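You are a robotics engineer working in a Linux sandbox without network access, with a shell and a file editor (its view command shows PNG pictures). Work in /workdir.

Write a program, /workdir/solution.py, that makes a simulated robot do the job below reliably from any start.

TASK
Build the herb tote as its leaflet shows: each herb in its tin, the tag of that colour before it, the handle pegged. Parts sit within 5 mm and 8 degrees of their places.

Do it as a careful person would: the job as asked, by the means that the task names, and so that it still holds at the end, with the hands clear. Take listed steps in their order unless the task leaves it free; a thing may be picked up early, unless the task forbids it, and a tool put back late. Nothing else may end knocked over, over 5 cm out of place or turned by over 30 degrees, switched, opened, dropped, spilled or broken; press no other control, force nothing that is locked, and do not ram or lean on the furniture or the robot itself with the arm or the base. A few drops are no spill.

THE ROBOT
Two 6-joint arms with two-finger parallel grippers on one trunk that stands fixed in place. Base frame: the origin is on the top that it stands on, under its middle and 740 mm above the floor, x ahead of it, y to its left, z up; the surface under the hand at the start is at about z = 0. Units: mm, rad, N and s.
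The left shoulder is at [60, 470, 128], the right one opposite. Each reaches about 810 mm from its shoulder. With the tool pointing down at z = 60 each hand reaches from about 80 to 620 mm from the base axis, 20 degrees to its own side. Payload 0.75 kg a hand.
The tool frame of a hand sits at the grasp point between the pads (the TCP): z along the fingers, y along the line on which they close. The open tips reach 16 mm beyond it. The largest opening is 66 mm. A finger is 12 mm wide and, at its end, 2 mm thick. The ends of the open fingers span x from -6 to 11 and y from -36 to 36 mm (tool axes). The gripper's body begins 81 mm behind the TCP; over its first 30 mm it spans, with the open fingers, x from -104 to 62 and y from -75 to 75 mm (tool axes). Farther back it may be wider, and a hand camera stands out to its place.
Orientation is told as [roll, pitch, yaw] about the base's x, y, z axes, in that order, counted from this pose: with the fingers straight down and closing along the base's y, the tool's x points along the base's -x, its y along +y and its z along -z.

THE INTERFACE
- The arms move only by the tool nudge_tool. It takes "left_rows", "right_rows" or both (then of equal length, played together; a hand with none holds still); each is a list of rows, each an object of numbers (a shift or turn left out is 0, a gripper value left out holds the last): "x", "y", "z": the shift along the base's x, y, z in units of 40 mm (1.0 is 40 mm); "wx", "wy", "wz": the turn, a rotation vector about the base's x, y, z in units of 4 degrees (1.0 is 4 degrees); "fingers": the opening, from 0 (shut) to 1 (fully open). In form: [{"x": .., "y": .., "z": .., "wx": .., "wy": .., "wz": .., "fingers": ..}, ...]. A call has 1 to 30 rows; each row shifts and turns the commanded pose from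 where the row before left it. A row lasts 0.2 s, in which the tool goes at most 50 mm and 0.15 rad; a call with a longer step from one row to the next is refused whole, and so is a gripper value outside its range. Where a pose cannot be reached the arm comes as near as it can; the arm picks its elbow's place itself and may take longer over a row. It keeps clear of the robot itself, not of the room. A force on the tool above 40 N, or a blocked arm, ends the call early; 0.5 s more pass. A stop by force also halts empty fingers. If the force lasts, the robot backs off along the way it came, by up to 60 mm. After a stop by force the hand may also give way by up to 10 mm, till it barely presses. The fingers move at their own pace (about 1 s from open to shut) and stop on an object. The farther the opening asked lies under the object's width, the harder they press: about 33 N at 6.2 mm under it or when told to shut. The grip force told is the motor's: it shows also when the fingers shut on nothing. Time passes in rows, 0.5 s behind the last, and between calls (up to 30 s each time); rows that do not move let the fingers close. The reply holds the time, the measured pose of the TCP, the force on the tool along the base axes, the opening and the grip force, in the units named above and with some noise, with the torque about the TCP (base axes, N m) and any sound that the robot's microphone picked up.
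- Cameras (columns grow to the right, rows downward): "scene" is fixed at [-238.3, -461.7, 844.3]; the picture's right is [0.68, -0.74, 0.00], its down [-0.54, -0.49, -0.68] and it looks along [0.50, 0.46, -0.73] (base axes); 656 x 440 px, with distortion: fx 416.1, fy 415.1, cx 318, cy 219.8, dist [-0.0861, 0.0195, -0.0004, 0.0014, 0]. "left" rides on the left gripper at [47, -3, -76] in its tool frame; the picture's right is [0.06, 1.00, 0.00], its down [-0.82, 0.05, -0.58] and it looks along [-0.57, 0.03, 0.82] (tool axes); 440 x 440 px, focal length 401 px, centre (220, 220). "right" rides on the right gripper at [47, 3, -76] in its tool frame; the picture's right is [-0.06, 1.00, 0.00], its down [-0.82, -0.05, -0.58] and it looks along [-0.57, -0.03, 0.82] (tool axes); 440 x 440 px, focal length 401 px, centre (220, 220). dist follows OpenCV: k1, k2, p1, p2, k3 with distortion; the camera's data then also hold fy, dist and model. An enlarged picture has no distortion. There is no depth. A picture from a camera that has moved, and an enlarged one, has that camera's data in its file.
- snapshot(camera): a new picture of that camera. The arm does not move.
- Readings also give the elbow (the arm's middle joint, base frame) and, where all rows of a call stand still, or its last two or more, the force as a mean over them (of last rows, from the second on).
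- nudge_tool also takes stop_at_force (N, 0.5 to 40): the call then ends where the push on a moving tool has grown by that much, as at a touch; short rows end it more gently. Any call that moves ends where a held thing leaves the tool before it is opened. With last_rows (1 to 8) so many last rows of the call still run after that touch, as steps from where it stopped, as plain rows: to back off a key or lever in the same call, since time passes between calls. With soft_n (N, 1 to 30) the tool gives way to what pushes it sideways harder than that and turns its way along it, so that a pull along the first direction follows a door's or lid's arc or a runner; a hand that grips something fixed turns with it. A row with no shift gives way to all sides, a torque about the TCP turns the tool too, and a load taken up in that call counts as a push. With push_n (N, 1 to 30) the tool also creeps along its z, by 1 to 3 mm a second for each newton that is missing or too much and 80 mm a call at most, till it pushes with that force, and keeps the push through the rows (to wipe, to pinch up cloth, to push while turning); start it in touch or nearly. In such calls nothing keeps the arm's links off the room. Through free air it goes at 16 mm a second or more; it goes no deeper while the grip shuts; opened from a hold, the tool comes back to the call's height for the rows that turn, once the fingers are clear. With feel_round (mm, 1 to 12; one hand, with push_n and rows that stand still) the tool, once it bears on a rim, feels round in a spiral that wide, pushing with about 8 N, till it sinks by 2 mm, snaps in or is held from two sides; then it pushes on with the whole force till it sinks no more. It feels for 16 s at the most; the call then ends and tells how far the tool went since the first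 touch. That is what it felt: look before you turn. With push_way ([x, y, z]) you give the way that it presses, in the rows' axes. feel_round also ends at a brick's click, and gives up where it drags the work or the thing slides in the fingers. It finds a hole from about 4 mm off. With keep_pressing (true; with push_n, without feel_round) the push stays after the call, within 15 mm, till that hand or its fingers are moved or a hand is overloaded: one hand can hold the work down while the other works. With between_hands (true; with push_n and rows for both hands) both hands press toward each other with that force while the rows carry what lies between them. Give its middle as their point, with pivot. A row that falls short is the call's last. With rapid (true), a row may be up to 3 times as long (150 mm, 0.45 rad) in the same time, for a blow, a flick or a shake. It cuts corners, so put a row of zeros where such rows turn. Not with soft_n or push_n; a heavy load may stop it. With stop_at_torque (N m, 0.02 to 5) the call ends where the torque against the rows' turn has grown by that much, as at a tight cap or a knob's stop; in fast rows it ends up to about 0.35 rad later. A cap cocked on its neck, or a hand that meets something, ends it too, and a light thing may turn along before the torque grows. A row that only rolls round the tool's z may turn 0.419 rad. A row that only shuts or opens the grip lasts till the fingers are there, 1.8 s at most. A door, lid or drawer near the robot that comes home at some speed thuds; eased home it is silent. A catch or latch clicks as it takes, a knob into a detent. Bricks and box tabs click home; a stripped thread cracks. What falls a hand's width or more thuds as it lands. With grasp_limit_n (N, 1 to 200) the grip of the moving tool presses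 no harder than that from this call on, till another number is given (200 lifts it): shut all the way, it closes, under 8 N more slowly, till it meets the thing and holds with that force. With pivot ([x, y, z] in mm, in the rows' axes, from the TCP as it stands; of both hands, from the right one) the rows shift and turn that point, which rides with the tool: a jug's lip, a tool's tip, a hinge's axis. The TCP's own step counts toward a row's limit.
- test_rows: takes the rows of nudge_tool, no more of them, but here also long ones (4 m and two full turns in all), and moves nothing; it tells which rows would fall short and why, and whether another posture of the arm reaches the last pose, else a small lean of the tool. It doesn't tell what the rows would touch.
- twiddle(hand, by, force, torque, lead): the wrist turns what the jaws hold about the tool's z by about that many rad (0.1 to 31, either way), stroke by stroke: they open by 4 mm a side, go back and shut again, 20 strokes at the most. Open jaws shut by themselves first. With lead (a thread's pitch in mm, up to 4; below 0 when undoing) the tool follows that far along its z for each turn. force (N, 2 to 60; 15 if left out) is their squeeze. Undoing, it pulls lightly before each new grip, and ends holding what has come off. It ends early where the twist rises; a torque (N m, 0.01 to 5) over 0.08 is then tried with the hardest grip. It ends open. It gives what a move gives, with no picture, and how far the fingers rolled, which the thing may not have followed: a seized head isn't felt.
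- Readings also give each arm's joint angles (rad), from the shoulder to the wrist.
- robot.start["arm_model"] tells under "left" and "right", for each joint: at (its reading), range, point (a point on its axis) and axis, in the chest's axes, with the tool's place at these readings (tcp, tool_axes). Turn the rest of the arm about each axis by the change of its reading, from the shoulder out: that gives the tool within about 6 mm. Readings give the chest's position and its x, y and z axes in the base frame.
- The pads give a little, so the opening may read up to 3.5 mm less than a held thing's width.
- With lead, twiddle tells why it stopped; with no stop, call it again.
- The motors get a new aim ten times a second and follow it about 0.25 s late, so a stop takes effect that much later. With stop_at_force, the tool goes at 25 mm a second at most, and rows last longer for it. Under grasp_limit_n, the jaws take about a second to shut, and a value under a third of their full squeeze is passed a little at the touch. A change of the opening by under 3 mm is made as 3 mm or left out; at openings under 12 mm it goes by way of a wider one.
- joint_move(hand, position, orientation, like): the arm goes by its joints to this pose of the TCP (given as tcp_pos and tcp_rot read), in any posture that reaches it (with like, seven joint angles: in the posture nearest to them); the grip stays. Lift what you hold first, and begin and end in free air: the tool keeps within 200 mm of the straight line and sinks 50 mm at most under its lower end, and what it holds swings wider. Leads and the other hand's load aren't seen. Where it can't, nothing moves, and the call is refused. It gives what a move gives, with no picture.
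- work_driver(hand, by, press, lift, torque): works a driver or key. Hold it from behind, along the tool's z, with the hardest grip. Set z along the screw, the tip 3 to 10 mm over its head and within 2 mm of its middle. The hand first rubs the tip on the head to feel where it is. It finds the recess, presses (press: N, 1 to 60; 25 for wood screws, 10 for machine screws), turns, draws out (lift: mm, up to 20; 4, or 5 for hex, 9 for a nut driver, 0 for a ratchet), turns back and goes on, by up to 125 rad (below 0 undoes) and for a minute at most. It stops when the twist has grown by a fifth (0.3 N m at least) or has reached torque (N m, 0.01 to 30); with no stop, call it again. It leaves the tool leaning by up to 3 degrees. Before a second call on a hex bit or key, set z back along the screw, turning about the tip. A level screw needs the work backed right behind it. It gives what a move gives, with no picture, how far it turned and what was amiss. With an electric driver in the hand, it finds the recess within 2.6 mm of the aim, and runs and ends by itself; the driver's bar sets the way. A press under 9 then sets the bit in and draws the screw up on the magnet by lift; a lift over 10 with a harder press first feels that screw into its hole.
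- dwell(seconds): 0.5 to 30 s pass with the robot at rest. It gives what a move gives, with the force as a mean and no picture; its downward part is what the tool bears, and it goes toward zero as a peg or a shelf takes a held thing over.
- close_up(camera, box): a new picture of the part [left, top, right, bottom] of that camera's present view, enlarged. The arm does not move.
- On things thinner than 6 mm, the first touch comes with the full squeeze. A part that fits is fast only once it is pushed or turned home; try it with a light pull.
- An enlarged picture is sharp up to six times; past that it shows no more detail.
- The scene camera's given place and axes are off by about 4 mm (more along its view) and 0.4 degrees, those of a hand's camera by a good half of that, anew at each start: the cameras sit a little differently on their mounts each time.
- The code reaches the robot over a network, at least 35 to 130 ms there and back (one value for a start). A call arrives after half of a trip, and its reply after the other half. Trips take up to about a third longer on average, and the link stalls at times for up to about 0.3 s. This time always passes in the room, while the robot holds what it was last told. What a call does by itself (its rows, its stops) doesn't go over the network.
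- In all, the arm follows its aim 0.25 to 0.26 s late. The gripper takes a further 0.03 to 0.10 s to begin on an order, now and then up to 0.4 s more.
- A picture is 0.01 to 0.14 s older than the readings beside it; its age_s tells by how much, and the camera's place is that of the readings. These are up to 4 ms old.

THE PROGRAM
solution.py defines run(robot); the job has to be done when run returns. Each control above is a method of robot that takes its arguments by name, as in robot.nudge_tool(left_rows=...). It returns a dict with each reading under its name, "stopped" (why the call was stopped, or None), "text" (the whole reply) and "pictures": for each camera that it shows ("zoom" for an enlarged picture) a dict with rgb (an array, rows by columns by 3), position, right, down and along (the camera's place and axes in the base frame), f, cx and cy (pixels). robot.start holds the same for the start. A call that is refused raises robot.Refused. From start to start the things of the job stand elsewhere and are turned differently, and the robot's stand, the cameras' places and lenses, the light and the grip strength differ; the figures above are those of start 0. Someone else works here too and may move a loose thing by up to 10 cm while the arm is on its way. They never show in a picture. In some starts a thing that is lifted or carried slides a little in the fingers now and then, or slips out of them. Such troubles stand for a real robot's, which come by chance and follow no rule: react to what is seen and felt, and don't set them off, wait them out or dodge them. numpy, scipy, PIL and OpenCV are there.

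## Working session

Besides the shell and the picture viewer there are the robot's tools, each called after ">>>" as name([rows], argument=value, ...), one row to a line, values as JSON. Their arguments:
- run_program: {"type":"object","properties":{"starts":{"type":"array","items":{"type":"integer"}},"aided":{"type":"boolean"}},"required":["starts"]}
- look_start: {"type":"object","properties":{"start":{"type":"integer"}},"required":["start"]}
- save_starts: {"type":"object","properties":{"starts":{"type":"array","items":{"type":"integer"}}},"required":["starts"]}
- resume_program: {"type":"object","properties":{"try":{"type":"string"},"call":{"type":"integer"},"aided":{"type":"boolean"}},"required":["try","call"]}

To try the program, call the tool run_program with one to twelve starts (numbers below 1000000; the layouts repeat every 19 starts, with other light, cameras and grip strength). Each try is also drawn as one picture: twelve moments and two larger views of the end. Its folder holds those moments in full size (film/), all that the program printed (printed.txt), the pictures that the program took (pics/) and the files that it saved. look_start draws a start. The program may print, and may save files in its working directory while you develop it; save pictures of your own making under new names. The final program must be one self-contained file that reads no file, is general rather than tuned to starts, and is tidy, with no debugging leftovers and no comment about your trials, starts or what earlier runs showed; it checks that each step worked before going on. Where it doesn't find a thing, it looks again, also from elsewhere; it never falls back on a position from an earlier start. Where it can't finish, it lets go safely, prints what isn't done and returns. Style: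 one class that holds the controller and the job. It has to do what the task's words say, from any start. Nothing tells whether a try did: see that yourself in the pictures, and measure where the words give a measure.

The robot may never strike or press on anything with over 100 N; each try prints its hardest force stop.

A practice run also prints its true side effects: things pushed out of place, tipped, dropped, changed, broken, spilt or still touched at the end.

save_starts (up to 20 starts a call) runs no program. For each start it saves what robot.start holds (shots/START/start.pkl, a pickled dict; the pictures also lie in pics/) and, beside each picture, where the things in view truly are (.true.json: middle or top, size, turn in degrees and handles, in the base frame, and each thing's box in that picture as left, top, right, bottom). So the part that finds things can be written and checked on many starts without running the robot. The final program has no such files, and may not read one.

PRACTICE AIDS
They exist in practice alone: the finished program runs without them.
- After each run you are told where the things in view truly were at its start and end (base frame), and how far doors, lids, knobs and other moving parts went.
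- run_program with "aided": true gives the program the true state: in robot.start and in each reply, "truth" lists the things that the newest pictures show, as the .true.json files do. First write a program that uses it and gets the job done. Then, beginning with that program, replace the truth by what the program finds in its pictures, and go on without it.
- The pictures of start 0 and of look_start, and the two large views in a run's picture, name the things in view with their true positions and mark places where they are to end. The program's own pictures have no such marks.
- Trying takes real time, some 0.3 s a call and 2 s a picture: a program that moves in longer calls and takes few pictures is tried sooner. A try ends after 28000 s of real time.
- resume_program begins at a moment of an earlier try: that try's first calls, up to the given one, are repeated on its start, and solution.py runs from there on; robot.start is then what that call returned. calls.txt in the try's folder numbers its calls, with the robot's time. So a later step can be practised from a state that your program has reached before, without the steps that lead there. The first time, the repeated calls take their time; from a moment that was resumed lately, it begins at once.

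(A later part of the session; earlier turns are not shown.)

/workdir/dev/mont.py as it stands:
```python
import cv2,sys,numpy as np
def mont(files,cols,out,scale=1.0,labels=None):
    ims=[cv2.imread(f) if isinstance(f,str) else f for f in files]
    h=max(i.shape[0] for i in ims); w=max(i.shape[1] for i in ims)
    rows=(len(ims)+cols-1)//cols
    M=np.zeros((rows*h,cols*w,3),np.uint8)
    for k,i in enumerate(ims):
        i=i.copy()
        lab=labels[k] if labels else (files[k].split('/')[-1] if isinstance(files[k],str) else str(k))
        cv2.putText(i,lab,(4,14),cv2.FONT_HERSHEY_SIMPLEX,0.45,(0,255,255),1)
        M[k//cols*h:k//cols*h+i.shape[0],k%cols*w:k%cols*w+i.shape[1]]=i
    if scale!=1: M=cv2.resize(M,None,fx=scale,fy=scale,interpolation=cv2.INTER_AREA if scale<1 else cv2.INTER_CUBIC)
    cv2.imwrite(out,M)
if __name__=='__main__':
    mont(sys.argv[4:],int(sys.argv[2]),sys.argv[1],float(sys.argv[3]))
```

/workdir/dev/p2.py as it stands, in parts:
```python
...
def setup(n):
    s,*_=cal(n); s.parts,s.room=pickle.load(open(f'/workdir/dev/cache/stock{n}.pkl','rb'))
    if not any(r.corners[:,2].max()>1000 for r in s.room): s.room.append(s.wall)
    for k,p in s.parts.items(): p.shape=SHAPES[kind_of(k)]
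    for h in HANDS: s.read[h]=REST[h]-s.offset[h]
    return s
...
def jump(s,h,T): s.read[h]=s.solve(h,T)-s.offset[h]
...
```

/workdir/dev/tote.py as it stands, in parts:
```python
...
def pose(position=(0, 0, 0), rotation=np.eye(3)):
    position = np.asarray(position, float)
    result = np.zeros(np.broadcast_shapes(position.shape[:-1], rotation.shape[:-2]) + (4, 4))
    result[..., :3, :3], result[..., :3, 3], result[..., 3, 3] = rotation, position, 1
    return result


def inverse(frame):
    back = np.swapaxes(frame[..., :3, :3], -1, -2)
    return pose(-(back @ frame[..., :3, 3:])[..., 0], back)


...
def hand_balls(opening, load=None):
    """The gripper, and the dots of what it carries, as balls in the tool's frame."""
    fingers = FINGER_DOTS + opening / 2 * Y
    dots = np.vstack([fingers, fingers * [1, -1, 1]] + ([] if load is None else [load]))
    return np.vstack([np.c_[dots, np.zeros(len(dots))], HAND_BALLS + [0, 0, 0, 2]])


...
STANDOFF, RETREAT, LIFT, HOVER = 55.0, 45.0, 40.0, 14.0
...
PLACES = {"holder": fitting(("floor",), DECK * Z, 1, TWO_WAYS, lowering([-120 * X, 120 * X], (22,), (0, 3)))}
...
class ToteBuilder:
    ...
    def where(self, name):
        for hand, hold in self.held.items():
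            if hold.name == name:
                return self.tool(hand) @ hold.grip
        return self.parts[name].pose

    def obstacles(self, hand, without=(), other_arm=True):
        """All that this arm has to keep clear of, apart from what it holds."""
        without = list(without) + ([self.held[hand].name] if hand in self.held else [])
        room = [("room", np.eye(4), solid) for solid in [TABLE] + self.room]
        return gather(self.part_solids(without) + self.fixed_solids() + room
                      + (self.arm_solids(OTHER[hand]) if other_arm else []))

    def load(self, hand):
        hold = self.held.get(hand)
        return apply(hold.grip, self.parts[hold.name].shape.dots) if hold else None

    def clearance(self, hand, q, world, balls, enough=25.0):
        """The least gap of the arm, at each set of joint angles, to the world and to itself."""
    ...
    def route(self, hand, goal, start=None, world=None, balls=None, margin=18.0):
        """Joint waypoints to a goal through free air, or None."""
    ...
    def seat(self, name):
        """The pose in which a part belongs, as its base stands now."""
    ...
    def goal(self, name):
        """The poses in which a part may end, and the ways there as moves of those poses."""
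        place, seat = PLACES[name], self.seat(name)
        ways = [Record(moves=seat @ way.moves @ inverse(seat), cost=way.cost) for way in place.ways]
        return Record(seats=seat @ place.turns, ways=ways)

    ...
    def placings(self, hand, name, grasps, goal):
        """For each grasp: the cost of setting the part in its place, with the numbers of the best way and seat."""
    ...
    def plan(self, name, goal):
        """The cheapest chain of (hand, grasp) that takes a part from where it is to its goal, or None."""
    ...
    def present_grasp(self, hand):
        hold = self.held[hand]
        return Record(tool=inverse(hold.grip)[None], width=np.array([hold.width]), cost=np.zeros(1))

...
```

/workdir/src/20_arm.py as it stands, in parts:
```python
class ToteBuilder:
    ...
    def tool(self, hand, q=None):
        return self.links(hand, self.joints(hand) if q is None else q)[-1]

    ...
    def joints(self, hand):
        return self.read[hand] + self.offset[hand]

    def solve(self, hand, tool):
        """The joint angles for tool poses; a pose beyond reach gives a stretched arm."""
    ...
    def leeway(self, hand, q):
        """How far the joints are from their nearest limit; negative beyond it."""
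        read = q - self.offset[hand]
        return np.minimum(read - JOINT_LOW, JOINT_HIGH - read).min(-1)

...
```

```bash
cd /workdir; cat src/45_find.py; cat dev/harness.py; cat dev/build.py; cat dev/p2.py; ls dev dev/scripts; cat dev/scripts/a.py
```

```text
    # ---------------------------------------------------------------- finding parts by their colour

    @staticmethod
    def pixel_grid(view, step):
        rows, columns = (np.arange(0, size, step) for size in view.rgb.shape[:2])
        return np.stack(np.meshgrid(columns, rows), -1)

    def spots_seen(self, view, step, z):
        """Where the rays of every step-th pixel meet a level plane."""
        grid = self.pixel_grid(view, step)
        rays = self.rays(view, grid.reshape(-1, 2))
        reach = (view.pose[2, 3] - z) / np.maximum(-rays[:, 2:], 0.05)
        return (view.pose[:3, 3] + rays * np.maximum(reach, 1)).reshape(grid.shape[:2] + (3,))

    def learn_light(self, leaflet, table):
        """Takes each camera's white from the leaflet's paper, and the light's fall-off from the table."""
        corner, up, across = self.leaflet.corners[:3]
        shares = box(np.linspace(0.1, 0.9, 25), np.linspace(0.1, 0.9, 20), (0,))
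        sheet, papers = corner + shares[:, :2] @ np.array([across - corner, up - corner]), {}
        for view in leaflet:
            pixels = self.project(view, sheet).astype(int)
            pixels = pixels[((pixels > 0) & (pixels < view.size)).all(1)]
            seen = view.rgb[pixels[:, 1], pixels[:, 0]].astype(float)
            papers.setdefault(view.camera, []).extend(seen[seen.sum(1) >= np.median(seen.sum(1))])
        self.gain = {camera: np.float32(PAPER / np.median(seen, 0)) for camera, seen in papers.items()}
        spots = np.vstack([self.spots_seen(view, 12, 0).reshape(-1, 3) for view in table])
        tones = np.vstack([self.tones(view)[::12, ::12].reshape(-1, 3) for view in table])
        bare = ((np.abs(tones[:, 1:] - PALETTE["table"][1:3]) < 0.04).all(1)
                & ((spots[:, :2] > TABLE_LOW) & (spots[:, :2] < TABLE_HIGH)).all(1))
        cells, shade = ((spots[bare, :2] - TABLE_LOW) // LIGHT_CELL).astype(int).T, tones[bare, 0]
        self.light = np.full(cells.max(1) + 1, np.median(shade))
        for blur, leeway in ((12, 0.6), (7, 0.3), (3.5, 0.2), (2.5, 0.2)):
            miss, sums = shade - self.light[tuple(cells)], np.zeros(self.light.shape + (2,))
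            np.add.at(sums, tuple(cells), np.c_[miss, np.ones(len(miss))] * np.exp(-0.5 * (miss[:, None] / leeway) ** 2))
            sums = cv2.GaussianBlur(sums, (0, 0), blur)
            self.light += sums[..., 0] / (sums[..., 1] + 0.5)

    def labels(self, view):
        """For each pixel, the number of the palette's colour that it shows most likely."""
        if not hasattr(view, "labels"):
            tones = cv2.GaussianBlur(self.tones(view), (0, 0), 0.9)
            cells = np.float32((self.spots_seen(view, 8, 10)[..., :2] - TABLE_LOW) / LIGHT_CELL - 0.5)
            light = cv2.remap(self.light.T, cells, None, cv2.INTER_LINEAR, borderMode=cv2.BORDER_REPLICATE)
            tones[..., 0] -= cv2.resize(light, tones.shape[1::-1])
            view.labels, least = np.full(tones.shape[:2], len(PALETTE), np.uint8), np.full(tones.shape[:2], 15, np.float32)
            for number, entry in enumerate(PALETTE.values()):
                a, b = unit(np.array(entry[1:3]))
                axes = np.array([[1, 0, 0], [0, a, b], [0, -b, a]]) / np.array(entry[3:])[:, None]
                away = cv2.transform(tones, np.c_[axes, -axes @ entry[:3]])
                cost = cv2.transform(away * away, np.array([[1, 1, 1, 2 * np.log(np.prod(entry[3:]) / 2e-4)]]))
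                view.labels[cost < least], least = number, np.minimum(cost, least)
        return view.labels

    def shows(self, view, colours):
        return np.isin(np.arange(256), [[*PALETTE, None].index(colour) for colour in colours]).astype(np.uint8)[self.labels(view)]

    def votes(self, views, worlds, colours, z, low, high):
        """For a grid on a level plane: the share of the pictures in which each spot shows one of these colours."""
        size = tuple(((high - low) / CELL).astype(int) + 1)
        shown, seen = np.zeros((2,) + size[::-1], np.float32)
        backdrop = gather([("room", np.eye(4), solid) for solid in (self.leaflet, self.wall)])
        for view, world in zip(views, worlds):
            spots = self.spots_seen(view, 8, z)
            clear = ((spots[..., :2] > low - 20) & (spots[..., :2] < high + 20)).all(-1) & (spots[..., 2] < z + 1)
            if clear.any():
                clear[clear] = ~(hidden(world, view.pose[:3, 3], spots[clear], -1.5)
                                 | hidden(backdrop, view.pose[:3, 3], self.spots_seen(view, 8, 0)[clear], -4))
                weight = cv2.resize(clear.astype(np.float32), view.rgb.shape[1::-1])
                plane = np.c_[CELL * X, CELL * Y, np.r_[low, z] - view.pose[:3, 3]]
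                lens = np.c_[view.focal * X, view.focal * Y, np.r_[view.centre, 1]] @ view.pose[:3, :3].T @ plane
                for total, picture in ((shown, weight * self.shows(view, colours)), (seen, weight)):
                    total += cv2.warpPerspective(picture, lens, size, flags=cv2.INTER_LINEAR | cv2.WARP_INVERSE_MAP)
        return shown / (seen + 0.5)

    def sightings(self, model, rest, views, worlds, area):
        """The poses, in one rest and with the middle in an area, at which a part's outline best covers its colour."""
        turn, lift, level = spin(rest[0]), rest[1], rest[2]
        corners = (model.corners - model.middle) @ turn.T
        radius = np.linalg.norm(corners[:, :2], axis=1).max()
        low, high = np.maximum(area[0] - radius - 16, TABLE_LOW - 40), np.minimum(area[1] + radius + 16, TABLE_HIGH + 40)
        votes = self.votes(views, worlds, model.colours, level, low, high)
        votes = cv2.morphologyEx(votes, cv2.MORPH_CLOSE, np.ones((int(np.ptp(corners, axis=0)[:2].min() / 24) * 2 + 1,) * 2))
        half, round_one = int((radius + 16) / CELL), len(model.outline) and abs(turn[2, 2]) > 0.9
        best, yaws = np.full(votes.shape, -1.0), np.zeros(votes.shape)
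        for yaw in np.linspace(0, np.pi, 1 if round_one else int(radius / 2.5), endpoint=False):
            outline = cv2.convexHull(np.int32(16 * ((corners @ about(Z, yaw).T)[:, :2] / CELL + half)))
            inside = cv2.fillConvexPoly(np.zeros((2 * half + 1,) * 2, np.uint8), outline, 1, shift=4)
            away = CELL * cv2.distanceTransform(1 - inside, cv2.DIST_L2, 3)
            around = (away > 4) & (away < 14)
            score = cv2.filter2D(votes, -1, inside / inside.sum() - 0.8 * around / around.sum(), borderType=0)
            yaws[score > best], best = yaw, np.maximum(score, best)
        spots, found = low + CELL * np.stack(np.indices(votes.shape)[::-1], -1), []
        best[((spots < area[0]) | (spots > area[1])).any(-1)] = -1
        while len(found) < (4 if radius > 80 else 12) and best.max() > max(0.08, 0.25 * found[0][0] if found else 0):
            cell = np.array(np.unravel_index(best.argmax(), best.shape)[::-1])
            facing = about(Z, yaws[cell[1], cell[0]]) @ turn
            frame = pose(np.r_[low + CELL * cell, lift - corners[:, 2].min()], facing) @ pose(-model.middle)
            cover, claimed = best.max(), cv2.convexHull(np.int32((apply(frame, model.corners)[:, :2] - low) / CELL))
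            if self.overlap(model, frame, worlds[0]) < 0.45:
                found.append((cover, frame))
                cv2.polylines(cv2.fillConvexPoly(best, claimed, -1.0), [claimed], True, -1.0, 5)
            cv2.circle(best, cell.tolist(), 3, -1.0, -1)
        return found

    @staticmethod
    def overlap(model, frame, world):
        """The share of a part that would lie inside other things."""
        return (gaps(world, apply(frame, model.core)[:, None], 0) < -0.5).mean()

    def body(self, name, frame, shift, turn):
        """A part to be fitted, with the likely errors of its pose along and about the base's axes."""
        model = SHAPES[kind_of(name)]
        return Record(name=name, model=model, pose=frame, pivot=apply(frame, model.middle),
                      doubt=np.diag(np.r_[np.broadcast_to(shift, 3), np.broadcast_to(turn, 3)]))

    def outline_reach(self, model, middle, views, worlds):
        """How far a small part's colour reaches from its middle in each picture, in sixteen directions."""
        ways, rows = ring(1, 0, 16)[:, :2], []
        for view, world in zip(views, worlds):
            scale, centre = view.focal / max(apply(inverse(view.pose), middle)[2], 1), self.project(view, middle)
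            if not ((centre > 0) & (centre < view.size)).all() or hidden(world, view.pose[:3, 3], middle[None]):
                continue
            blobs = cv2.connectedComponents(cv2.morphologyEx(self.shows(view, model.colours), cv2.MORPH_OPEN,
                                                             np.ones((3, 3))))[1]
            spots = np.argwhere(blobs)[:, ::-1]
            away, blobs = np.linalg.norm(spots - centre, axis=1) / scale, blobs[spots[:, 1], spots[:, 0]]
            spots = spots[np.isin(blobs, blobs[away < 15]) & (away < 42)]
            if len(spots) > 150 * scale ** 2:
                rows.append((view, centre, scale, ((spots - centre) @ ways.T).max(0) / scale))
        return ways, rows

    def tumbled(self, model, middle, views, worlds):
        """The poses that best give a small part, which may lie any way, the outlines seen."""
        ways, rows = self.outline_reach(model, middle, views, worlds)
        if len(rows) < 2:
            return []
        corners = model.corners[ConvexHull(model.corners).vertices] - model.middle
        slopes = np.vstack([ways @ view.pose[:3, :2].T for view, *_ in rows])
        turns, shift = Rotation.random(2500, random_state=1).as_matrix(), np.zeros((2500, 3))
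        for shake in (0.1, 0.05, 0):
            points = (middle + shift)[:, None] + corners @ turns.transpose(0, 2, 1)
            miss = np.hstack([reach - ((self.project(view, points) - centre) @ ways.T).max(1) / scale
                              for view, centre, scale, reach in rows])
            for _ in range(3):
                weight = 1 / (1 + (np.minimum(miss, 0) / 3) ** 2)
                step = np.linalg.solve(np.einsum("nk,ka,kb->nab", weight, slopes, slopes, optimize=True) + 0.1 * np.eye(3),
                                       ((weight * miss) @ slopes)[..., None])[..., 0]
                shift, miss = shift + step, miss - step @ slopes.T
            order = np.argsort((np.log1p(miss ** 2) * np.where(miss > 0, 2, 1)).mean(1))[:300]
            alike = np.einsum("aij,bij->ab", turns[order], turns[order]) > 2.8
            order = order[~np.tril(alike, -1).any(1)][:12]
            leaders = pose(middle + shift[order], turns[order]) @ pose(-model.middle)
            turns = spin(shake * self.random.normal(size=(40 * len(order), 3))) @ np.repeat(turns[order], 40, 0)
            shift = np.repeat(shift[order], 40, 0)
        return leaders[:6]

    def lettering(self, frame, views, worlds):
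        """How much darker a tag's face is where its name should be than just below that."""
        band, shades = box(np.linspace(-11, 11, 23), (-TAG_THICKNESS,), (2, 3, 4, 5)), [0]
        for view, world in zip(views, worlds):
            eye, spots = view.pose[:3, 3], apply(frame, np.vstack([band, band * [1, 1, -1]]))
            pixels = self.project(view, spots).round().astype(int)
            if (unit(spots[0] - eye) @ frame[:3, 1] > 0.3 and ((pixels > 0) & (pixels < view.size)).all()
                    and not hidden(world, eye, spots).any()):
                upper, lower = self.tones(view)[pixels[:, 1], pixels[:, 0], 0].reshape(2, -1).mean(1)
                shades.append(lower - upper)
        return np.mean(shades)

    def search(self, name, views, area=(TABLE_LOW, TABLE_HIGH)):
        """The best fit of a part that rests somewhere in an area, or None."""
        model, best, tag = SHAPES[kind_of(name)], None, name.endswith("tag")
        worlds = [self.blockers(view, [name]) for view in views]
        for rest in model.rests:
            for cover, seen_at in self.sightings(model, rest, views, worlds, area):
                for frame in self.tumbled(model, apply(seen_at, model.middle), views, worlds) if tag else [seen_at]:
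                    doubt = (1.5, 0.08) if tag else ((4, 4, 2.5), (0.006, 0.006, 8 / model.size.max()))
                    body = self.body(name, frame, *doubt)
                    if model.size[0] > 150:
                        body.doubt[:3, :3] += 9 * np.outer(frame[:3, 0], frame[:3, 0])
                    self.fit([body], views, [worlds])
                    lettering = self.lettering(body.pose, views, worlds) if tag else 0
                    body.merit = cover * (body.support - 0.3 + 0.5 * lettering) * body.seen / (body.seen + 30)
                    body.merit -= (max(0, self.overlap(model, body.pose, worlds[0]) - 0.12)
                                   + 0.02 * max(0, -5 - apply(body.pose, model.corners)[:, 2].min()))
                    if best is None or body.merit > best.merit:
                        best = body
                if best and best.merit > 0.15 and best.support > 0.6:
                    return best
            if best and best.merit > 0.11:
                break
        return best if best and best.merit > 0.02 else None

    def strangers(self, views):
        """Boxes round the things on the table that are no part of the kit."""
        worlds, known = [self.blockers(view) for view in views], self.obstacles("left", other_arm=False)
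        known.planes[known.high[:, 2] <= 0, :, 3] = 1e6
        solid = self.votes(views, worlds, [*PALETTE, None][2:], 12, TABLE_LOW, TABLE_HIGH) > 0.6
        spots = TABLE_LOW + CELL * np.argwhere(solid)[:, ::-1]
        solid[solid] = gaps(known, np.c_[spots, np.full(len(spots), 12)][:, None], 0, 30) > 25
        count, blobs = cv2.connectedComponents(cv2.morphologyEx(np.uint8(solid), cv2.MORPH_OPEN, np.ones((8, 8))))
        boxes = []
        for number in range(1, count):
            middle, size, angle = cv2.minAreaRect(np.float32(np.argwhere(blobs == number)[:, ::-1]))
            corners = TABLE_LOW + CELL * cv2.boxPoints((middle, np.add(size, 4), angle))
            boxes.append(convex(np.vstack([np.c_[corners, np.full(4, z)] for z in (0, CLUTTER_HEIGHT)])))
        return boxes


# ==================================================================== development harness
import os, pickle, time, traceback
np.set_printoptions(precision=1, suppress=True, linewidth=250)
START = int(os.getcwd().split('start')[-1].split('_')[0]) if 'start' in os.getcwd() else -1


def fmt(v):
    if isinstance(v, (float, np.floating)): return f'{v:.2f}'
    if isinstance(v, np.ndarray): return str(v[:3, 3]) if v.shape == (4, 4) else str(v) if v.size <= 6 else f'<{v.shape}>'
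    if isinstance(v, Record): return ''
    if isinstance(v, (list, tuple)): return ','.join(v) if v and all(isinstance(x, str) for x in v) else f'#{len(v)}'
    return str(v)


class Dev(ToteBuilder):
    calls, depth, shots, truth, pictures = 0, 0, 0, None, True

    def say(s, *a):
        with open('log.txt', 'a') as f: print(f'{s.calls:4d} {time.process_time():4.0f} ' + ' ' * s.depth, *a, file=f)

    def call(s, name, **k):
        r = super().call(name, **k); s.calls += 1; s.reply = r
        if r.get('truth'): s.truth = r['truth']
        odd = [l for l in r['text'].split('\n') if l.strip() and not l.startswith(('left_', 'right_', 'chest', 'time', 'stops so far')) and 'joints allow' not in l]
        if name != 'close_up' and (r.get('stopped') or odd): s.say('!!', name, r.get('stopped'), ' | '.join(odd)[:300])
        return r

    def keep(s, label):
        pickle.dump({k: v for k, v in vars(s).items() if k not in ('robot', 'reply')}, open(f'ck_{label.replace(" ", "_")}.pkl', 'wb')); s.say('CHECKPOINT', label, s.calls)

    @classmethod
    def load_from(cls, robot, path):
        s = object.__new__(cls); vars(s).update(pickle.load(open(path, 'rb'))); s.robot = robot; s.depth = 0
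        for n, p in s.parts.items(): p.shape = SHAPES[kind_of(n)]
        return s

    def fit(s, bodies, views, worlds=None):
        before = [b.pose for b in bodies]
        r = super().fit(bodies, views, worlds)
        if worlds is None and hasattr(s, 'stocked'):
            s.shots += 1
            s.say(f'fit#{s.shots}', ''.join(v.camera[0] for v in views), ' '.join(
                f'[{b.name} s{b.support:.2f} n{b.seen} d{step_between(p @ pose(b.model.middle), b.pose @ pose(b.model.middle)) * np.repeat([1, 57.3], 3)}]' for b, p in zip(bodies, before)))
            if r and s.pictures:
                ims = []
                for k, v in enumerate(r.views):
                    sc = 440 / v.rgb.shape[0]; im = cv2.resize(v.rgb[..., ::-1], None, fx=sc, fy=sc); m = r.marks.view == k
                    pts = np.zeros((0, 3)); 
                    for p, a in zip((s.project(v, r.marks.points[m]) + .5) * sc, r.agreement[m]): cv2.circle(im, (int(p[0]), int(p[1])), 1, (0, 255, 0) if a > .3 else (0, 0, 255), -1)
                    ims.append(im)
                os.makedirs('dbg', exist_ok=True); cv2.imwrite(f'dbg/{s.shots:03d}.jpg', np.hstack(ims), [1, 85])
        return r

    def set_fingers(s, hand, opening, **k):
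        super().set_fingers(hand, opening, **k); s.say('fingers', hand, round(opening, 1), '->', s.width[hand], s.reply[hand + '_finger_force'])

    def advance(s, hand, goal, back, scrub):
        r = super().advance(hand, goal, back, scrub)
        s.say(f'advance scrub{scrub} got {r:.1f} err', step_between(goal, s.tool(hand)) * np.repeat([1, 57.3], 3), 'F', np.array(s.reply[hand + '_contact_force']), 'w', s.width[hand]); return r

    def plan(s, name, goal):
        c = super().plan(name, goal)
        s.say('plan', name, c and (round(float(c.cost), 1), [f"{h} w{g.width:.0f} at{apply(g.tool, np.array([2.5, 0, 11])).round()} z{g.tool[:3, 2]}" for h, g in c.steps])); return c

    def travel(s, hand, q):
        ok = super().travel(hand, q)
        if not ok: s.say('travel failed', hand, np.round(q, 2).tolist(), 'clear', s.clearance(hand, np.array([s.joints(hand), q]), s.obstacles(hand), hand_balls(s.width[hand], s.load(hand))))
        return ok


def traced(name, short=False):
    def method(s, *a, **k):
        if not short: s.say('>', name, *map(fmt, a))
        s.depth += 1
        try: r = getattr(super(Dev, s), name)(*a, **k)
        finally: s.depth -= 1
        if short: s.say(name, *map(fmt, a[:1]), '=', fmt(r) if not isinstance(r, tuple) else ' '.join(map(fmt, r)))
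        elif r is not None and not isinstance(r, Record): s.say('<', name, fmt(r))
        return r
    setattr(Dev, name, method)


for name_ in ('locate', 'pick', 'hand_over', 'put', 'insert', 'let_go', 'is_home'): traced(name_)
for name_ in ('settle', 'misfit', 'find'): traced(name_, True)


def begin(robot, args):
    if args and args[0].endswith('.pkl'): return Dev.load_from(robot, '/workdir/runs/' + args[0])
    s = Dev(robot); s.take_stock(); s.stocked = True; s.keep('stock'); return s


def attempt(s, f, *a):
    try: f(*a); return True
    except RuntimeError as e: s.say('TROUBLE', e); print(*a, e)
    except Exception: s.say(traceback.format_exc()); print(traceback.format_exc()[-500:])
import glob,sys
src=''.join(open(f).read() for f in sorted(glob.glob('/workdir/src/*.py')))
open('/workdir/dev/tote.py','w').write(src)
if len(sys.argv)>1:
    extra='' if sys.argv[1]=='final' else open('/workdir/dev/harness.py').read()+open(f'/workdir/dev/scripts/{sys.argv[1]}.py').read().replace('ARGS',repr(sys.argv[2:]))
    open('/workdir/solution.py','w').write(src+extra)
# offline dry run of the whole job: plans and routes, no pictures
from ds import *
import os
def desc(hand,g,P):
    T=P@g.tool; return f"{hand[0]} w{g.width:.0f} at{apply(g.tool,np.array([2.5,0,11])).round().astype(int).tolist()} t{np.degrees(np.arccos(-T[2,2])):.0f}".replace(', ',',')
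def setup(n):
    s,*_=cal(n); s.parts,s.room=pickle.load(open(f'/workdir/dev/cache/stock{n}.pkl','rb'))
    if not any(r.corners[:,2].max()>1000 for r in s.room): s.room.append(s.wall)
    for k,p in s.parts.items(): p.shape=SHAPES[kind_of(k)]
    for h in HANDS: s.read[h]=REST[h]-s.offset[h]
    return s
def go(s,h,T):
    q=T if T.ndim==1 else s.solve(h,T); t=time.time(); p=s.route(h,q); s.read[h]=q-s.offset[h]; s.rt.append(time.time()-t); return p is not None
def jump(s,h,T): s.read[h]=s.solve(h,T)-s.offset[h]
def dry(s,name,c,goal):
    bad=''
    for k,(h,g) in enumerate(c.steps):
        if k:
            gv=OTHER[h]; F=s.meeting(name,gv,c.steps[k-1][1],g)[1]
            if F is None: return bad+'M'
            bad+='m'*(not go(s,gv,F@inverse(s.held[gv].grip)))
        s.width[h]=min(66,g.width+getattr(g,'play',16)); T=s.where(name)@g.tool
        bad+='g'*(not go(s,h,T@pose(-STANDOFF*Z))); jump(s,h,T); s.width[h]=g.width
        if k:
            s.parts[name].pose=s.where(name); del s.held[gv]; jump(s,gv,s.tool(gv)@pose(-RETREAT*Z))
        s.held[h]=Record(name=name,grip=inverse(g.tool),width=g.width)
        if k: bad+='r'*(not go(s,gv,REST[gv]))
        else: jump(s,h,pose(LIFT*Z)@T)
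    cost,(w,t)=s.placings(h,name,s.present_grasp(h),goal); mv=goal.ways[w[0]].moves; T=goal.seats[t[0]]@g.tool; s.way_no=w[0]
    bad+='p'*(not go(s,h,mv[0]@T)); del s.held[h]; s.parts[name].pose=goal.seats[t[0]]; jump(s,h,mv[-1]@T@pose(-RETREAT*Z)); s.width[h]=g.width+RELEASE
    return bad+'b'*(not go(s,h,REST[h]))
if __name__=='__main__':
  only=os.environ.get('ONLY')
  for n in FULL[int(sys.argv[1])::2] if int(sys.argv[1])<2 else map(int,sys.argv[1:]):
    s=setup(n); row=[]; s.rt=[0]
    for name in PLACES:
        if name not in s.parts: s.parts[name]=Record(shape=SHAPES[kind_of(name)],pose=s.seat(name)); row.append('   -  '); continue
        if not only or any(o in name for o in only.split(',')):
            t=time.time(); G=s.goal(name); c=s.plan(name,G); t=time.time()-t; P=s.where(name); bad=dry(s,name,c,G) if c else ''; s.held={}
            for h in HANDS: s.read[h]=REST[h]-s.offset[h]
            row.append(f"{c.cost:3.0f}{'abc'[len(c.steps)-1]}{bad.upper():2s}" if c else ' None ')
            if int(sys.argv[1])>1: print(n,f'{name:10s} {t:.1f}s',c and (round(float(c.cost),1),bad,s.way_no,[desc(h,g,P if k==0 else s.seat(name)) for k,(h,g) in enumerate(c.steps)]),flush=True)
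        s.parts[name].pose=s.seat(name)
    print(f'{n:2d}',''.join(row),f'route max {max(s.rt):.1f} sum {sum(s.rt):.0f}',flush=True)
dev:
__pycache__
base.py
build.py
cache
cal0.py
cal1.py
cal2.py
cal3.py
cal4.py
col1.py
col2.py
ds.py
f1.py
f2.py
harness.py
kin1.py
kin10.py
kin11.py
kin12.py
kin2.py
kin3.py
kin4.py
kin5.py
kin6.py
kin7.py
kin8.py
kin9.py
mont.py
ortho.py
p1.py
p2.py
plot.py
r2.py
rect.py
s1.py
s2.py
scripts
shp.py
t.py
tote.py

dev/scripts:
a.py


def foliage(s):
    for name in HERBS:
        h = 'right'; top = s.parts[name].shape.size[2]; P = s.where(name); best = None
        for yaw in np.radians(np.arange(0, 360, 15)):
            T = lambda z: pose(P[:3, 3] + z * Z, about(Z, yaw) @ np.diag([-1., 1, -1])) @ pose(-2.5 * X)
            q = s.solve(h, np.array([T(top + 40), T(80)])); c = s.strain(h, q).max() - s.clearance(h, q, s.obstacles(h, [name]), hand_balls(66)).min() / 3
            if best is None or c < best[0]: best = c, yaw
        if best[0] > 0: continue
        yaw = best[1]; s.approach(h, T(top + 40)); row = []
        for tip in np.arange(top - 4, 66, -9.):
            s.glide(h, T(tip + 17)); s.settle(h, T(tip + 17), 12 * Z[None], 1, 3); s.set_fingers(h, 0, grasp_limit_n=6); s.call('dwell', seconds=1.5)
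            row.append((round(s.tool(h)[2, 3] - 17), s.width[h]))
            s.set_fingers(h, 66)
        print(name, row); s.glide(h, T(top + 50))


def run(robot):
    s = begin(robot, ARGS)
    if START == 21: return attempt(s, foliage, s)
    for name in list(PLACES)[:11]:
        if not attempt(s, s.install, name): break
        s.keep(name)
```

View /workdir/start0/pics/000_scene.png

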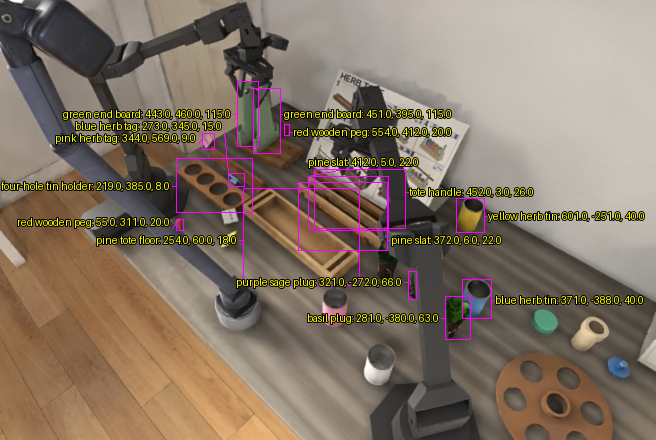

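```bash
cd /workdir; ls runs | tail -12; ls runs/018_start22; cat dev/ds.py; ls view | tail -30; tail -60 runs/018_start22/log.txt | cut -c1-220
```

```text
013_start39
013_start44
014_start27
014_start37
015_start27
015_start37
016_start21
017_start21
018_start21
018_start22
018_start27
018_start32
calls.txt
ck_blue_tin.pkl
ck_board_1.pkl
ck_board_2.pkl
ck_holder.pkl
ck_pink_tin.pkl
ck_stock.pkl
ck_yellow_tin.pkl
dbg
film
film.png
log.txt
pics
printed.txt
solution.py
import sys,glob,pickle,json,time; sys.path.insert(0,'/workdir/dev')
from tote import *
from mont import mont
DS={int(d.split('start')[1].split('/')[0]):d for d in sorted(glob.glob('/workdir/runs/01[1-3]_start*/survey.pkl'))}
FULL=[5,21,22,23,27,28]+list(range(29,40))+[44]
class R0:
    def __init__(s,start): s.start=start
def old(V):
    for v in V:
        if v is not None and not hasattr(v,'told'): v.told={h:ToteBuilder.links(Record(shoulder=SHOULDER),h,v.read[h])[-1] for h in HANDS}
        if v is not None: v.size=np.array(v.rgb.shape[1::-1])
def get(n):
    start,table,leaf,scene=pickle.load(open(DS[n],'rb'))
    s=ToteBuilder(R0(start)); old(table+leaf+scene); return s,table,leaf,scene
def truth(n):
    T={}
    for f in glob.glob(f'/workdir/shots/{n%19}/pics/*.true.json'):
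        for t in json.load(open(f))['things']: T[t['name']]=t
    return T
def bgr(v): return np.ascontiguousarray(v.rgb[...,::-1])
def cal(n):
    s,table,leaf,scene=get(n); s.offset,s.shift,s.mount,s.leaflet=pickle.load(open(f'/workdir/dev/cache/cal{n}.pkl','rb'))
    c=s.leaflet.corners; s.wall=convex(box((c[c[:,2]>200,0].mean()+50,1000),(-1200,1200),(0,1200)))
    for v in table+leaf+scene: s.place_view(v)
    s.learn_light(leaf,table)
    return s,table,leaf,scene
np.set_printoptions(precision=2,suppress=True,linewidth=220)
NAMES={'pine tote floor':'floor','four-hole tin holder':'holder','green end board':'board','pine slat':'slat','tote handle':'handle','red wooden peg':'peg','basil plug':'basil','purple sage plug':'sage','chive plug':'chives'}
def things(n):
    out=[]
    for f in sorted(glob.glob(f'/workdir/shots/{n%19}/pics/*.true.json')):
        for t in json.load(open(f))['things']:
            if not any(o['name']==t['name'] and o['centre']==t['centre'] for o in out): out.append(t)
    for t in out:
        t['kind']=NAMES.get(t['name'],t['name'].replace(' herb','').replace(' plug',''))
        if t['kind'] in SHAPES: R=about(Z,np.radians(t['yaw'])); t['pose']=pose(np.array(t['centre'])-R@SHAPES[t['kind']].middle,R)
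    return out
def body(name,model,P,sig):
    return Record(name=name,model=model,pose=P,pivot=apply(P,model.middle[None])[0],doubt=np.diag(np.array(sig,float)))
def draw(res,k,scale=1,crop=True):
    v=res.views[k]; im=cv2.resize(bgr(v),None,fx=scale,fy=scale,interpolation=cv2.INTER_CUBIC); m=res.marks.view==k
    px=(ToteBuilder.project(v,res.marks.points[m])+.5)*scale
    for p,a in zip(px,res.agreement[m]): cv2.circle(im,tuple(int(c) for c in p),1,(0,255,0) if a>.3 else (0,0,255),-1)
    return im

LC=np.array([(110,110,110),(0,0,0),(255,255,255),(120,200,230),(30,80,160),(150,220,150),(0,0,255),(255,120,0),(200,130,255),(0,255,255),(20,40,70),(0,230,0),(140,0,110),(130,160,0),(255,0,255),(0,90,0),(120,255,255),(0,128,255)],np.uint8)
def crops(s,V,P,r_mm=55,size=120,n=8):
    P=np.array(P,float); out=[]
    for v in V:
        p=s.project(v,P)
        if (p>15).all() and (p<np.array(v.rgb.shape[1::-1])-15).all() and not hidden(s.blockers(v),v.pose[:3,3],P[None])[0]:
            r=int(r_mm*v.focal/np.linalg.norm(v.pose[:3,3]-P)); f=lambda im:cv2.resize(cv2.getRectSubPix(im,(2*r,2*r),p.round().astype(float)),(size,size))
            t=cv2.getRectSubPix(s.tones(v)[...,0],(5,5),p).mean()-s.light[tuple(((P[:2]-TABLE_LOW)//20).astype(int))]; c=[cv2.getRectSubPix(s.tones(v)[...,j].copy(),(5,5),p).mean() for j in (1,2)]
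            im=np.hstack([f(bgr(v)),f(LC[s.labels(v)])]); cv2.putText(im,f'{t:.2f} {c[0]:.2f} {c[1]:.2f}',(30,size-5),0,.45,(0,255,0)); out.append(im)
    return (out+[np.zeros((size,2*size,3),np.uint8)]*n)[:n]
def full(n):
    s,table,leaf,scene=cal(n); s.log=[]
    s.parts={k:Record(shape=SHAPES[kind_of(k)],pose=P) for k,P in pickle.load(open(f'/workdir/dev/cache/parts{n}.pkl','rb')).items()}
    return s,table+scene
a.png
a005_start24.png
a005_start5.png
b.png
k27.png
k37.png
leaf.png
scenes0.png
scenes1.png
scenes2.png
scenes3.png
 476   56   !! nudge_tool None right joints allow a turn about the tool's z of: [2.618, -3.316]
 476   56   > insert yellow tin right 
 477   56    !! nudge_tool None right joints allow a turn about the tool's z of: [2.618, -3.316]
 477   56    settle right = 1.42
 480   56    !! nudge_tool None left joints allow a turn about the tool's z of: [1.571, -4.538]
 481   56    !! nudge_tool None left joints allow a turn about the tool's z of: [0.524, -5.411]
 482   56    fit#46 srl [yellow tin s0.68 n130 d[ 0.3  0.1 -3.8  0.2  0.2  0. ]] [holder s0.70 n84 d[ 0.4 -0.3  0.1  0.   0.1 -0. ]] [floor s0.70 n176 d[0.  0.2 0.1 0.  0.  0.1]]
 483   56    !! nudge_tool None right joints allow a turn about the tool's z of: [2.618, -3.316]
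 483   56    settle right = 0.38
 484   56    !! nudge_tool None right joints allow a turn about the tool's z of: [2.618, -3.316]
 484   56    advance scrub0 got 7.2 err [-0.2  0.7  0.8  0.  -0.3 -0.1] F [-0.1  1.5  3. ] w 51.3
 485   56    !! nudge_tool None right joints allow a turn about the tool's z of: [2.618, -3.316]
 485   56    advance scrub0 got 2.0 err [-0.   0.1  0.8 -0.  -0.2 -0.2] F [-0.3  0.4  2.3] w 51.3
 488   56    fit#47 slr [yellow tin s0.70 n116 d[ 0.5  0.2 -3.7  0.5 -0.7  0. ]] [holder s0.80 n55 d[ 0.8  0.1 -0.4  0.1  0.   0. ]] [floor s0.69 n173 d[ 0.5 -0.2 -0.2  0.   0.  -0.1]]
 489   56    !! nudge_tool None right joints allow a turn about the tool's z of: [2.618, -3.316]
 489   56    advance scrub0 got 3.4 err [-1.4 -0.7  3.3  0.1 -0.5  0.2] F [-2.2 -6.1  6.5] w 51.3
 490   56    !! nudge_tool None right joints allow a turn about the tool's z of: [2.618, -3.316]
 490   56    advance scrub0 got -0.4 err [-0.1  0.6  3.7  0.1 -0.2  0.1] F [-3.2 -7.7  3.4] w 51.3
 493   57    fit#48 slr [yellow tin s0.70 n115 d[ 0.1 -0.1 -0.4  0.1  0.1  0. ]] [holder s0.77 n68 d[ 0.1 -0.2 -0.3 -0.1 -0.1 -0. ]] [floor s0.69 n171 d[ 0.1 -0.3 -0.3  0.   0.  -0. ]]
 493   57   < insert True
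 493   57   > let_go right
 494   57    !! nudge_tool None right joints allow a turn about the tool's z of: [2.618, -3.316]
 495   57    !! nudge_tool None right joints allow a turn about the tool's z of: [2.618, -3.316]
 495   57    fingers right 60.0 -> 60.2 0.0
 496   57    !! nudge_tool None right joints allow a turn about the tool's z of: [2.618, -3.316]
 496   57  > is_home yellow tin
 500   57   !! nudge_tool None right joints allow a turn about the tool's z of: [4.887, -1.047]
 501   57   !! nudge_tool None right joints allow a turn about the tool's z of: [4.887, -1.047]
 501   57   fingers right 66.0 -> 65.9 0.0
 502   57   fit#49 slrr [yellow tin s0.77 n206 d[ 0.2 -0.9 -1.8 -0.4 -0.1 -0. ]] [holder s0.74 n163 d[-0.5 -0.3  0.8 -0.  -0.2  0.1]] [floor s0.73 n305 d[-0.3  0.   0.3 -0.   0.1  0.1]]
 502   57   misfit yellow tin = 0.88 0.00
 502   57  < is_home True
 502   57  CHECKPOINT yellow tin 502
 502   57  > locate white tin
 504   57   !! nudge_tool None right joints allow a turn about the tool's z of: [2.618, -3.491]
 505   57   !! nudge_tool None right joints allow a turn about the tool's z of: [1.396, -4.538]
 507   57   !! nudge_tool None right joints allow a turn about the tool's z of: [1.222, -4.712]
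 508   57   !! nudge_tool None right joints allow a turn about the tool's z of: [1.222, -4.712]
 509   58   fit#50 srr [white tin s0.80 n171 d[-0.6  0.6  0.5  0.3 -0.   0. ]]
 509   58  plan white tin (1.0, ['right w52 at[ 0. -1. 65.] z[ 0.1 -0.3 -1. ]'])
 509   58  > pick white tin right 
 510   58   !! nudge_tool None left joints allow a turn about the tool's z of: [1.92, -4.014]
 511   58   !! nudge_tool None left joints allow a turn about the tool's z of: [2.967, -2.967]
 512   58   !! nudge_tool None right joints allow a turn about the tool's z of: [3.316, -2.618]
 512   58   settle right = 0.28
 513   58   fit#51 r [white tin s0.83 n45 d[ 0.2  0.  -1.3 -0.1  0.2  0. ]]
 514   58   !! nudge_tool None right joints allow a turn about the tool's z of: [3.316, -2.618]
 514   58   settle right = 0.93
 515   58   fit#52 r [white tin s0.86 n48 d[-0.1  0.3 -0.1  0.2  0.  -0. ]]
 515   58   settle right = 0.36
 516   58   !! nudge_tool None right joints allow a turn about the tool's z of: [3.316, -2.618]
 516   58   settle right = 0.89
 517   58   !! nudge_tool None right joints allow a turn about the tool's z of: [3.316, -2.618]
 517   58   fingers right 0 -> 52.1 18.9
 518   58   !! nudge_tool None right joints allow a turn about the tool's z of: [3.316, -2.618]
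 518   58  > put white tin right
 518   59   travel failed right [1.22, 0.38, 1.32, 0.02, 1.7, 0.08] clear [16.1 11.3]
 518   59   travel failed right [1.22, 0.38, 1.32, 0.02, 1.7, 0.08] clear [16.1 11.3]
 518   60   travel failed right [1.22, 0.38, 1.32, 0.02, 1.7, 0.08] clear [16.1 11.3]
 518   60  TROUBLE no free way was found
```

```bash
cd /workdir/dev; python3 build.py; cat > r3.py <<'EOF'
from p2 import *
n=int(sys.argv[1]); name=sys.argv[2]
s=setup(n); s.rt=[]
for k in PLACES:
    if k==name: break
    s.parts[k].pose=s.seat(k)
G=s.goal(name); c=s.plan(name,G); h,g=c.steps[0]
T=s.where(name)@g.tool; jump(s,h,pose(LIFT*Z)@T); s.width[h]=g.width; s.held[h]=Record(name=name,grip=inverse(g.tool),width=g.width)
cost,(w,t)=s.placings(h,name,s.present_grasp(h),G); T2=G.ways[w[0]].moves[0]@G.seats[t[0]]@g.tool
q0,q1=s.joints(h),s.solve(h,T2); print(h,q0,q1,s.tool(h)[:3,3],T2[:3,3])
world=s.obstacles(h); balls=hand_balls(s.width[h],s.load(h))
for nm,q in (('start',q0),('goal',q1)):
    T=s.tool(h,q)
    print(nm,s.clearance(h,s.solve(h,pose(np.arange(0,250,20)[:,None]*Z)@T),world,balls), s.leeway(h,s.solve(h,pose(np.arange(0,250,20)[:,None]*Z)@T)))
t=time.time(); print(s.route(h,q1),time.time()-t)
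t=time.time(); s.clearance(h,np.linspace(q0,q1,40),world,balls); print(time.time()-t,len(balls))
t=time.time(); s.clearance(h,np.linspace(q0,q1,4),world,balls); print(time.time()-t,len(balls))
EOF
OMP_NUM_THREADS=1 python3 r3.py 22 'white tin'
```

```text
right [ 1.35 -0.27  2.27 -0.12  1.37 -0.44] [1.22 0.38 1.31 0.02 1.71 0.08] [ 128.23 -276.09  114.6 ] [198.26 -79.8  154.08]
start [16.73 21.18 23.72 25.   25.   25.   25.   25.   25.   25.   25.   25.   25.  ] [ 0.58  0.62  0.58  0.51  0.44  0.38  0.31  0.24  0.18  0.11  0.05 -0.02 -0.09]
goal [  9.71  11.5   23.9   23.9   23.9   23.9   23.9   23.14   7.85 -11.14 -14.04 -16.82 -19.5 ] [ 0.39  0.33  0.26  0.2   0.12  0.05 -0.04 -0.14 -0.28 -0.44 -0.46 -0.49 -0.51]
None 1.1451730728149414
0.007226467132568359 451
0.0028696060180664062 451
```

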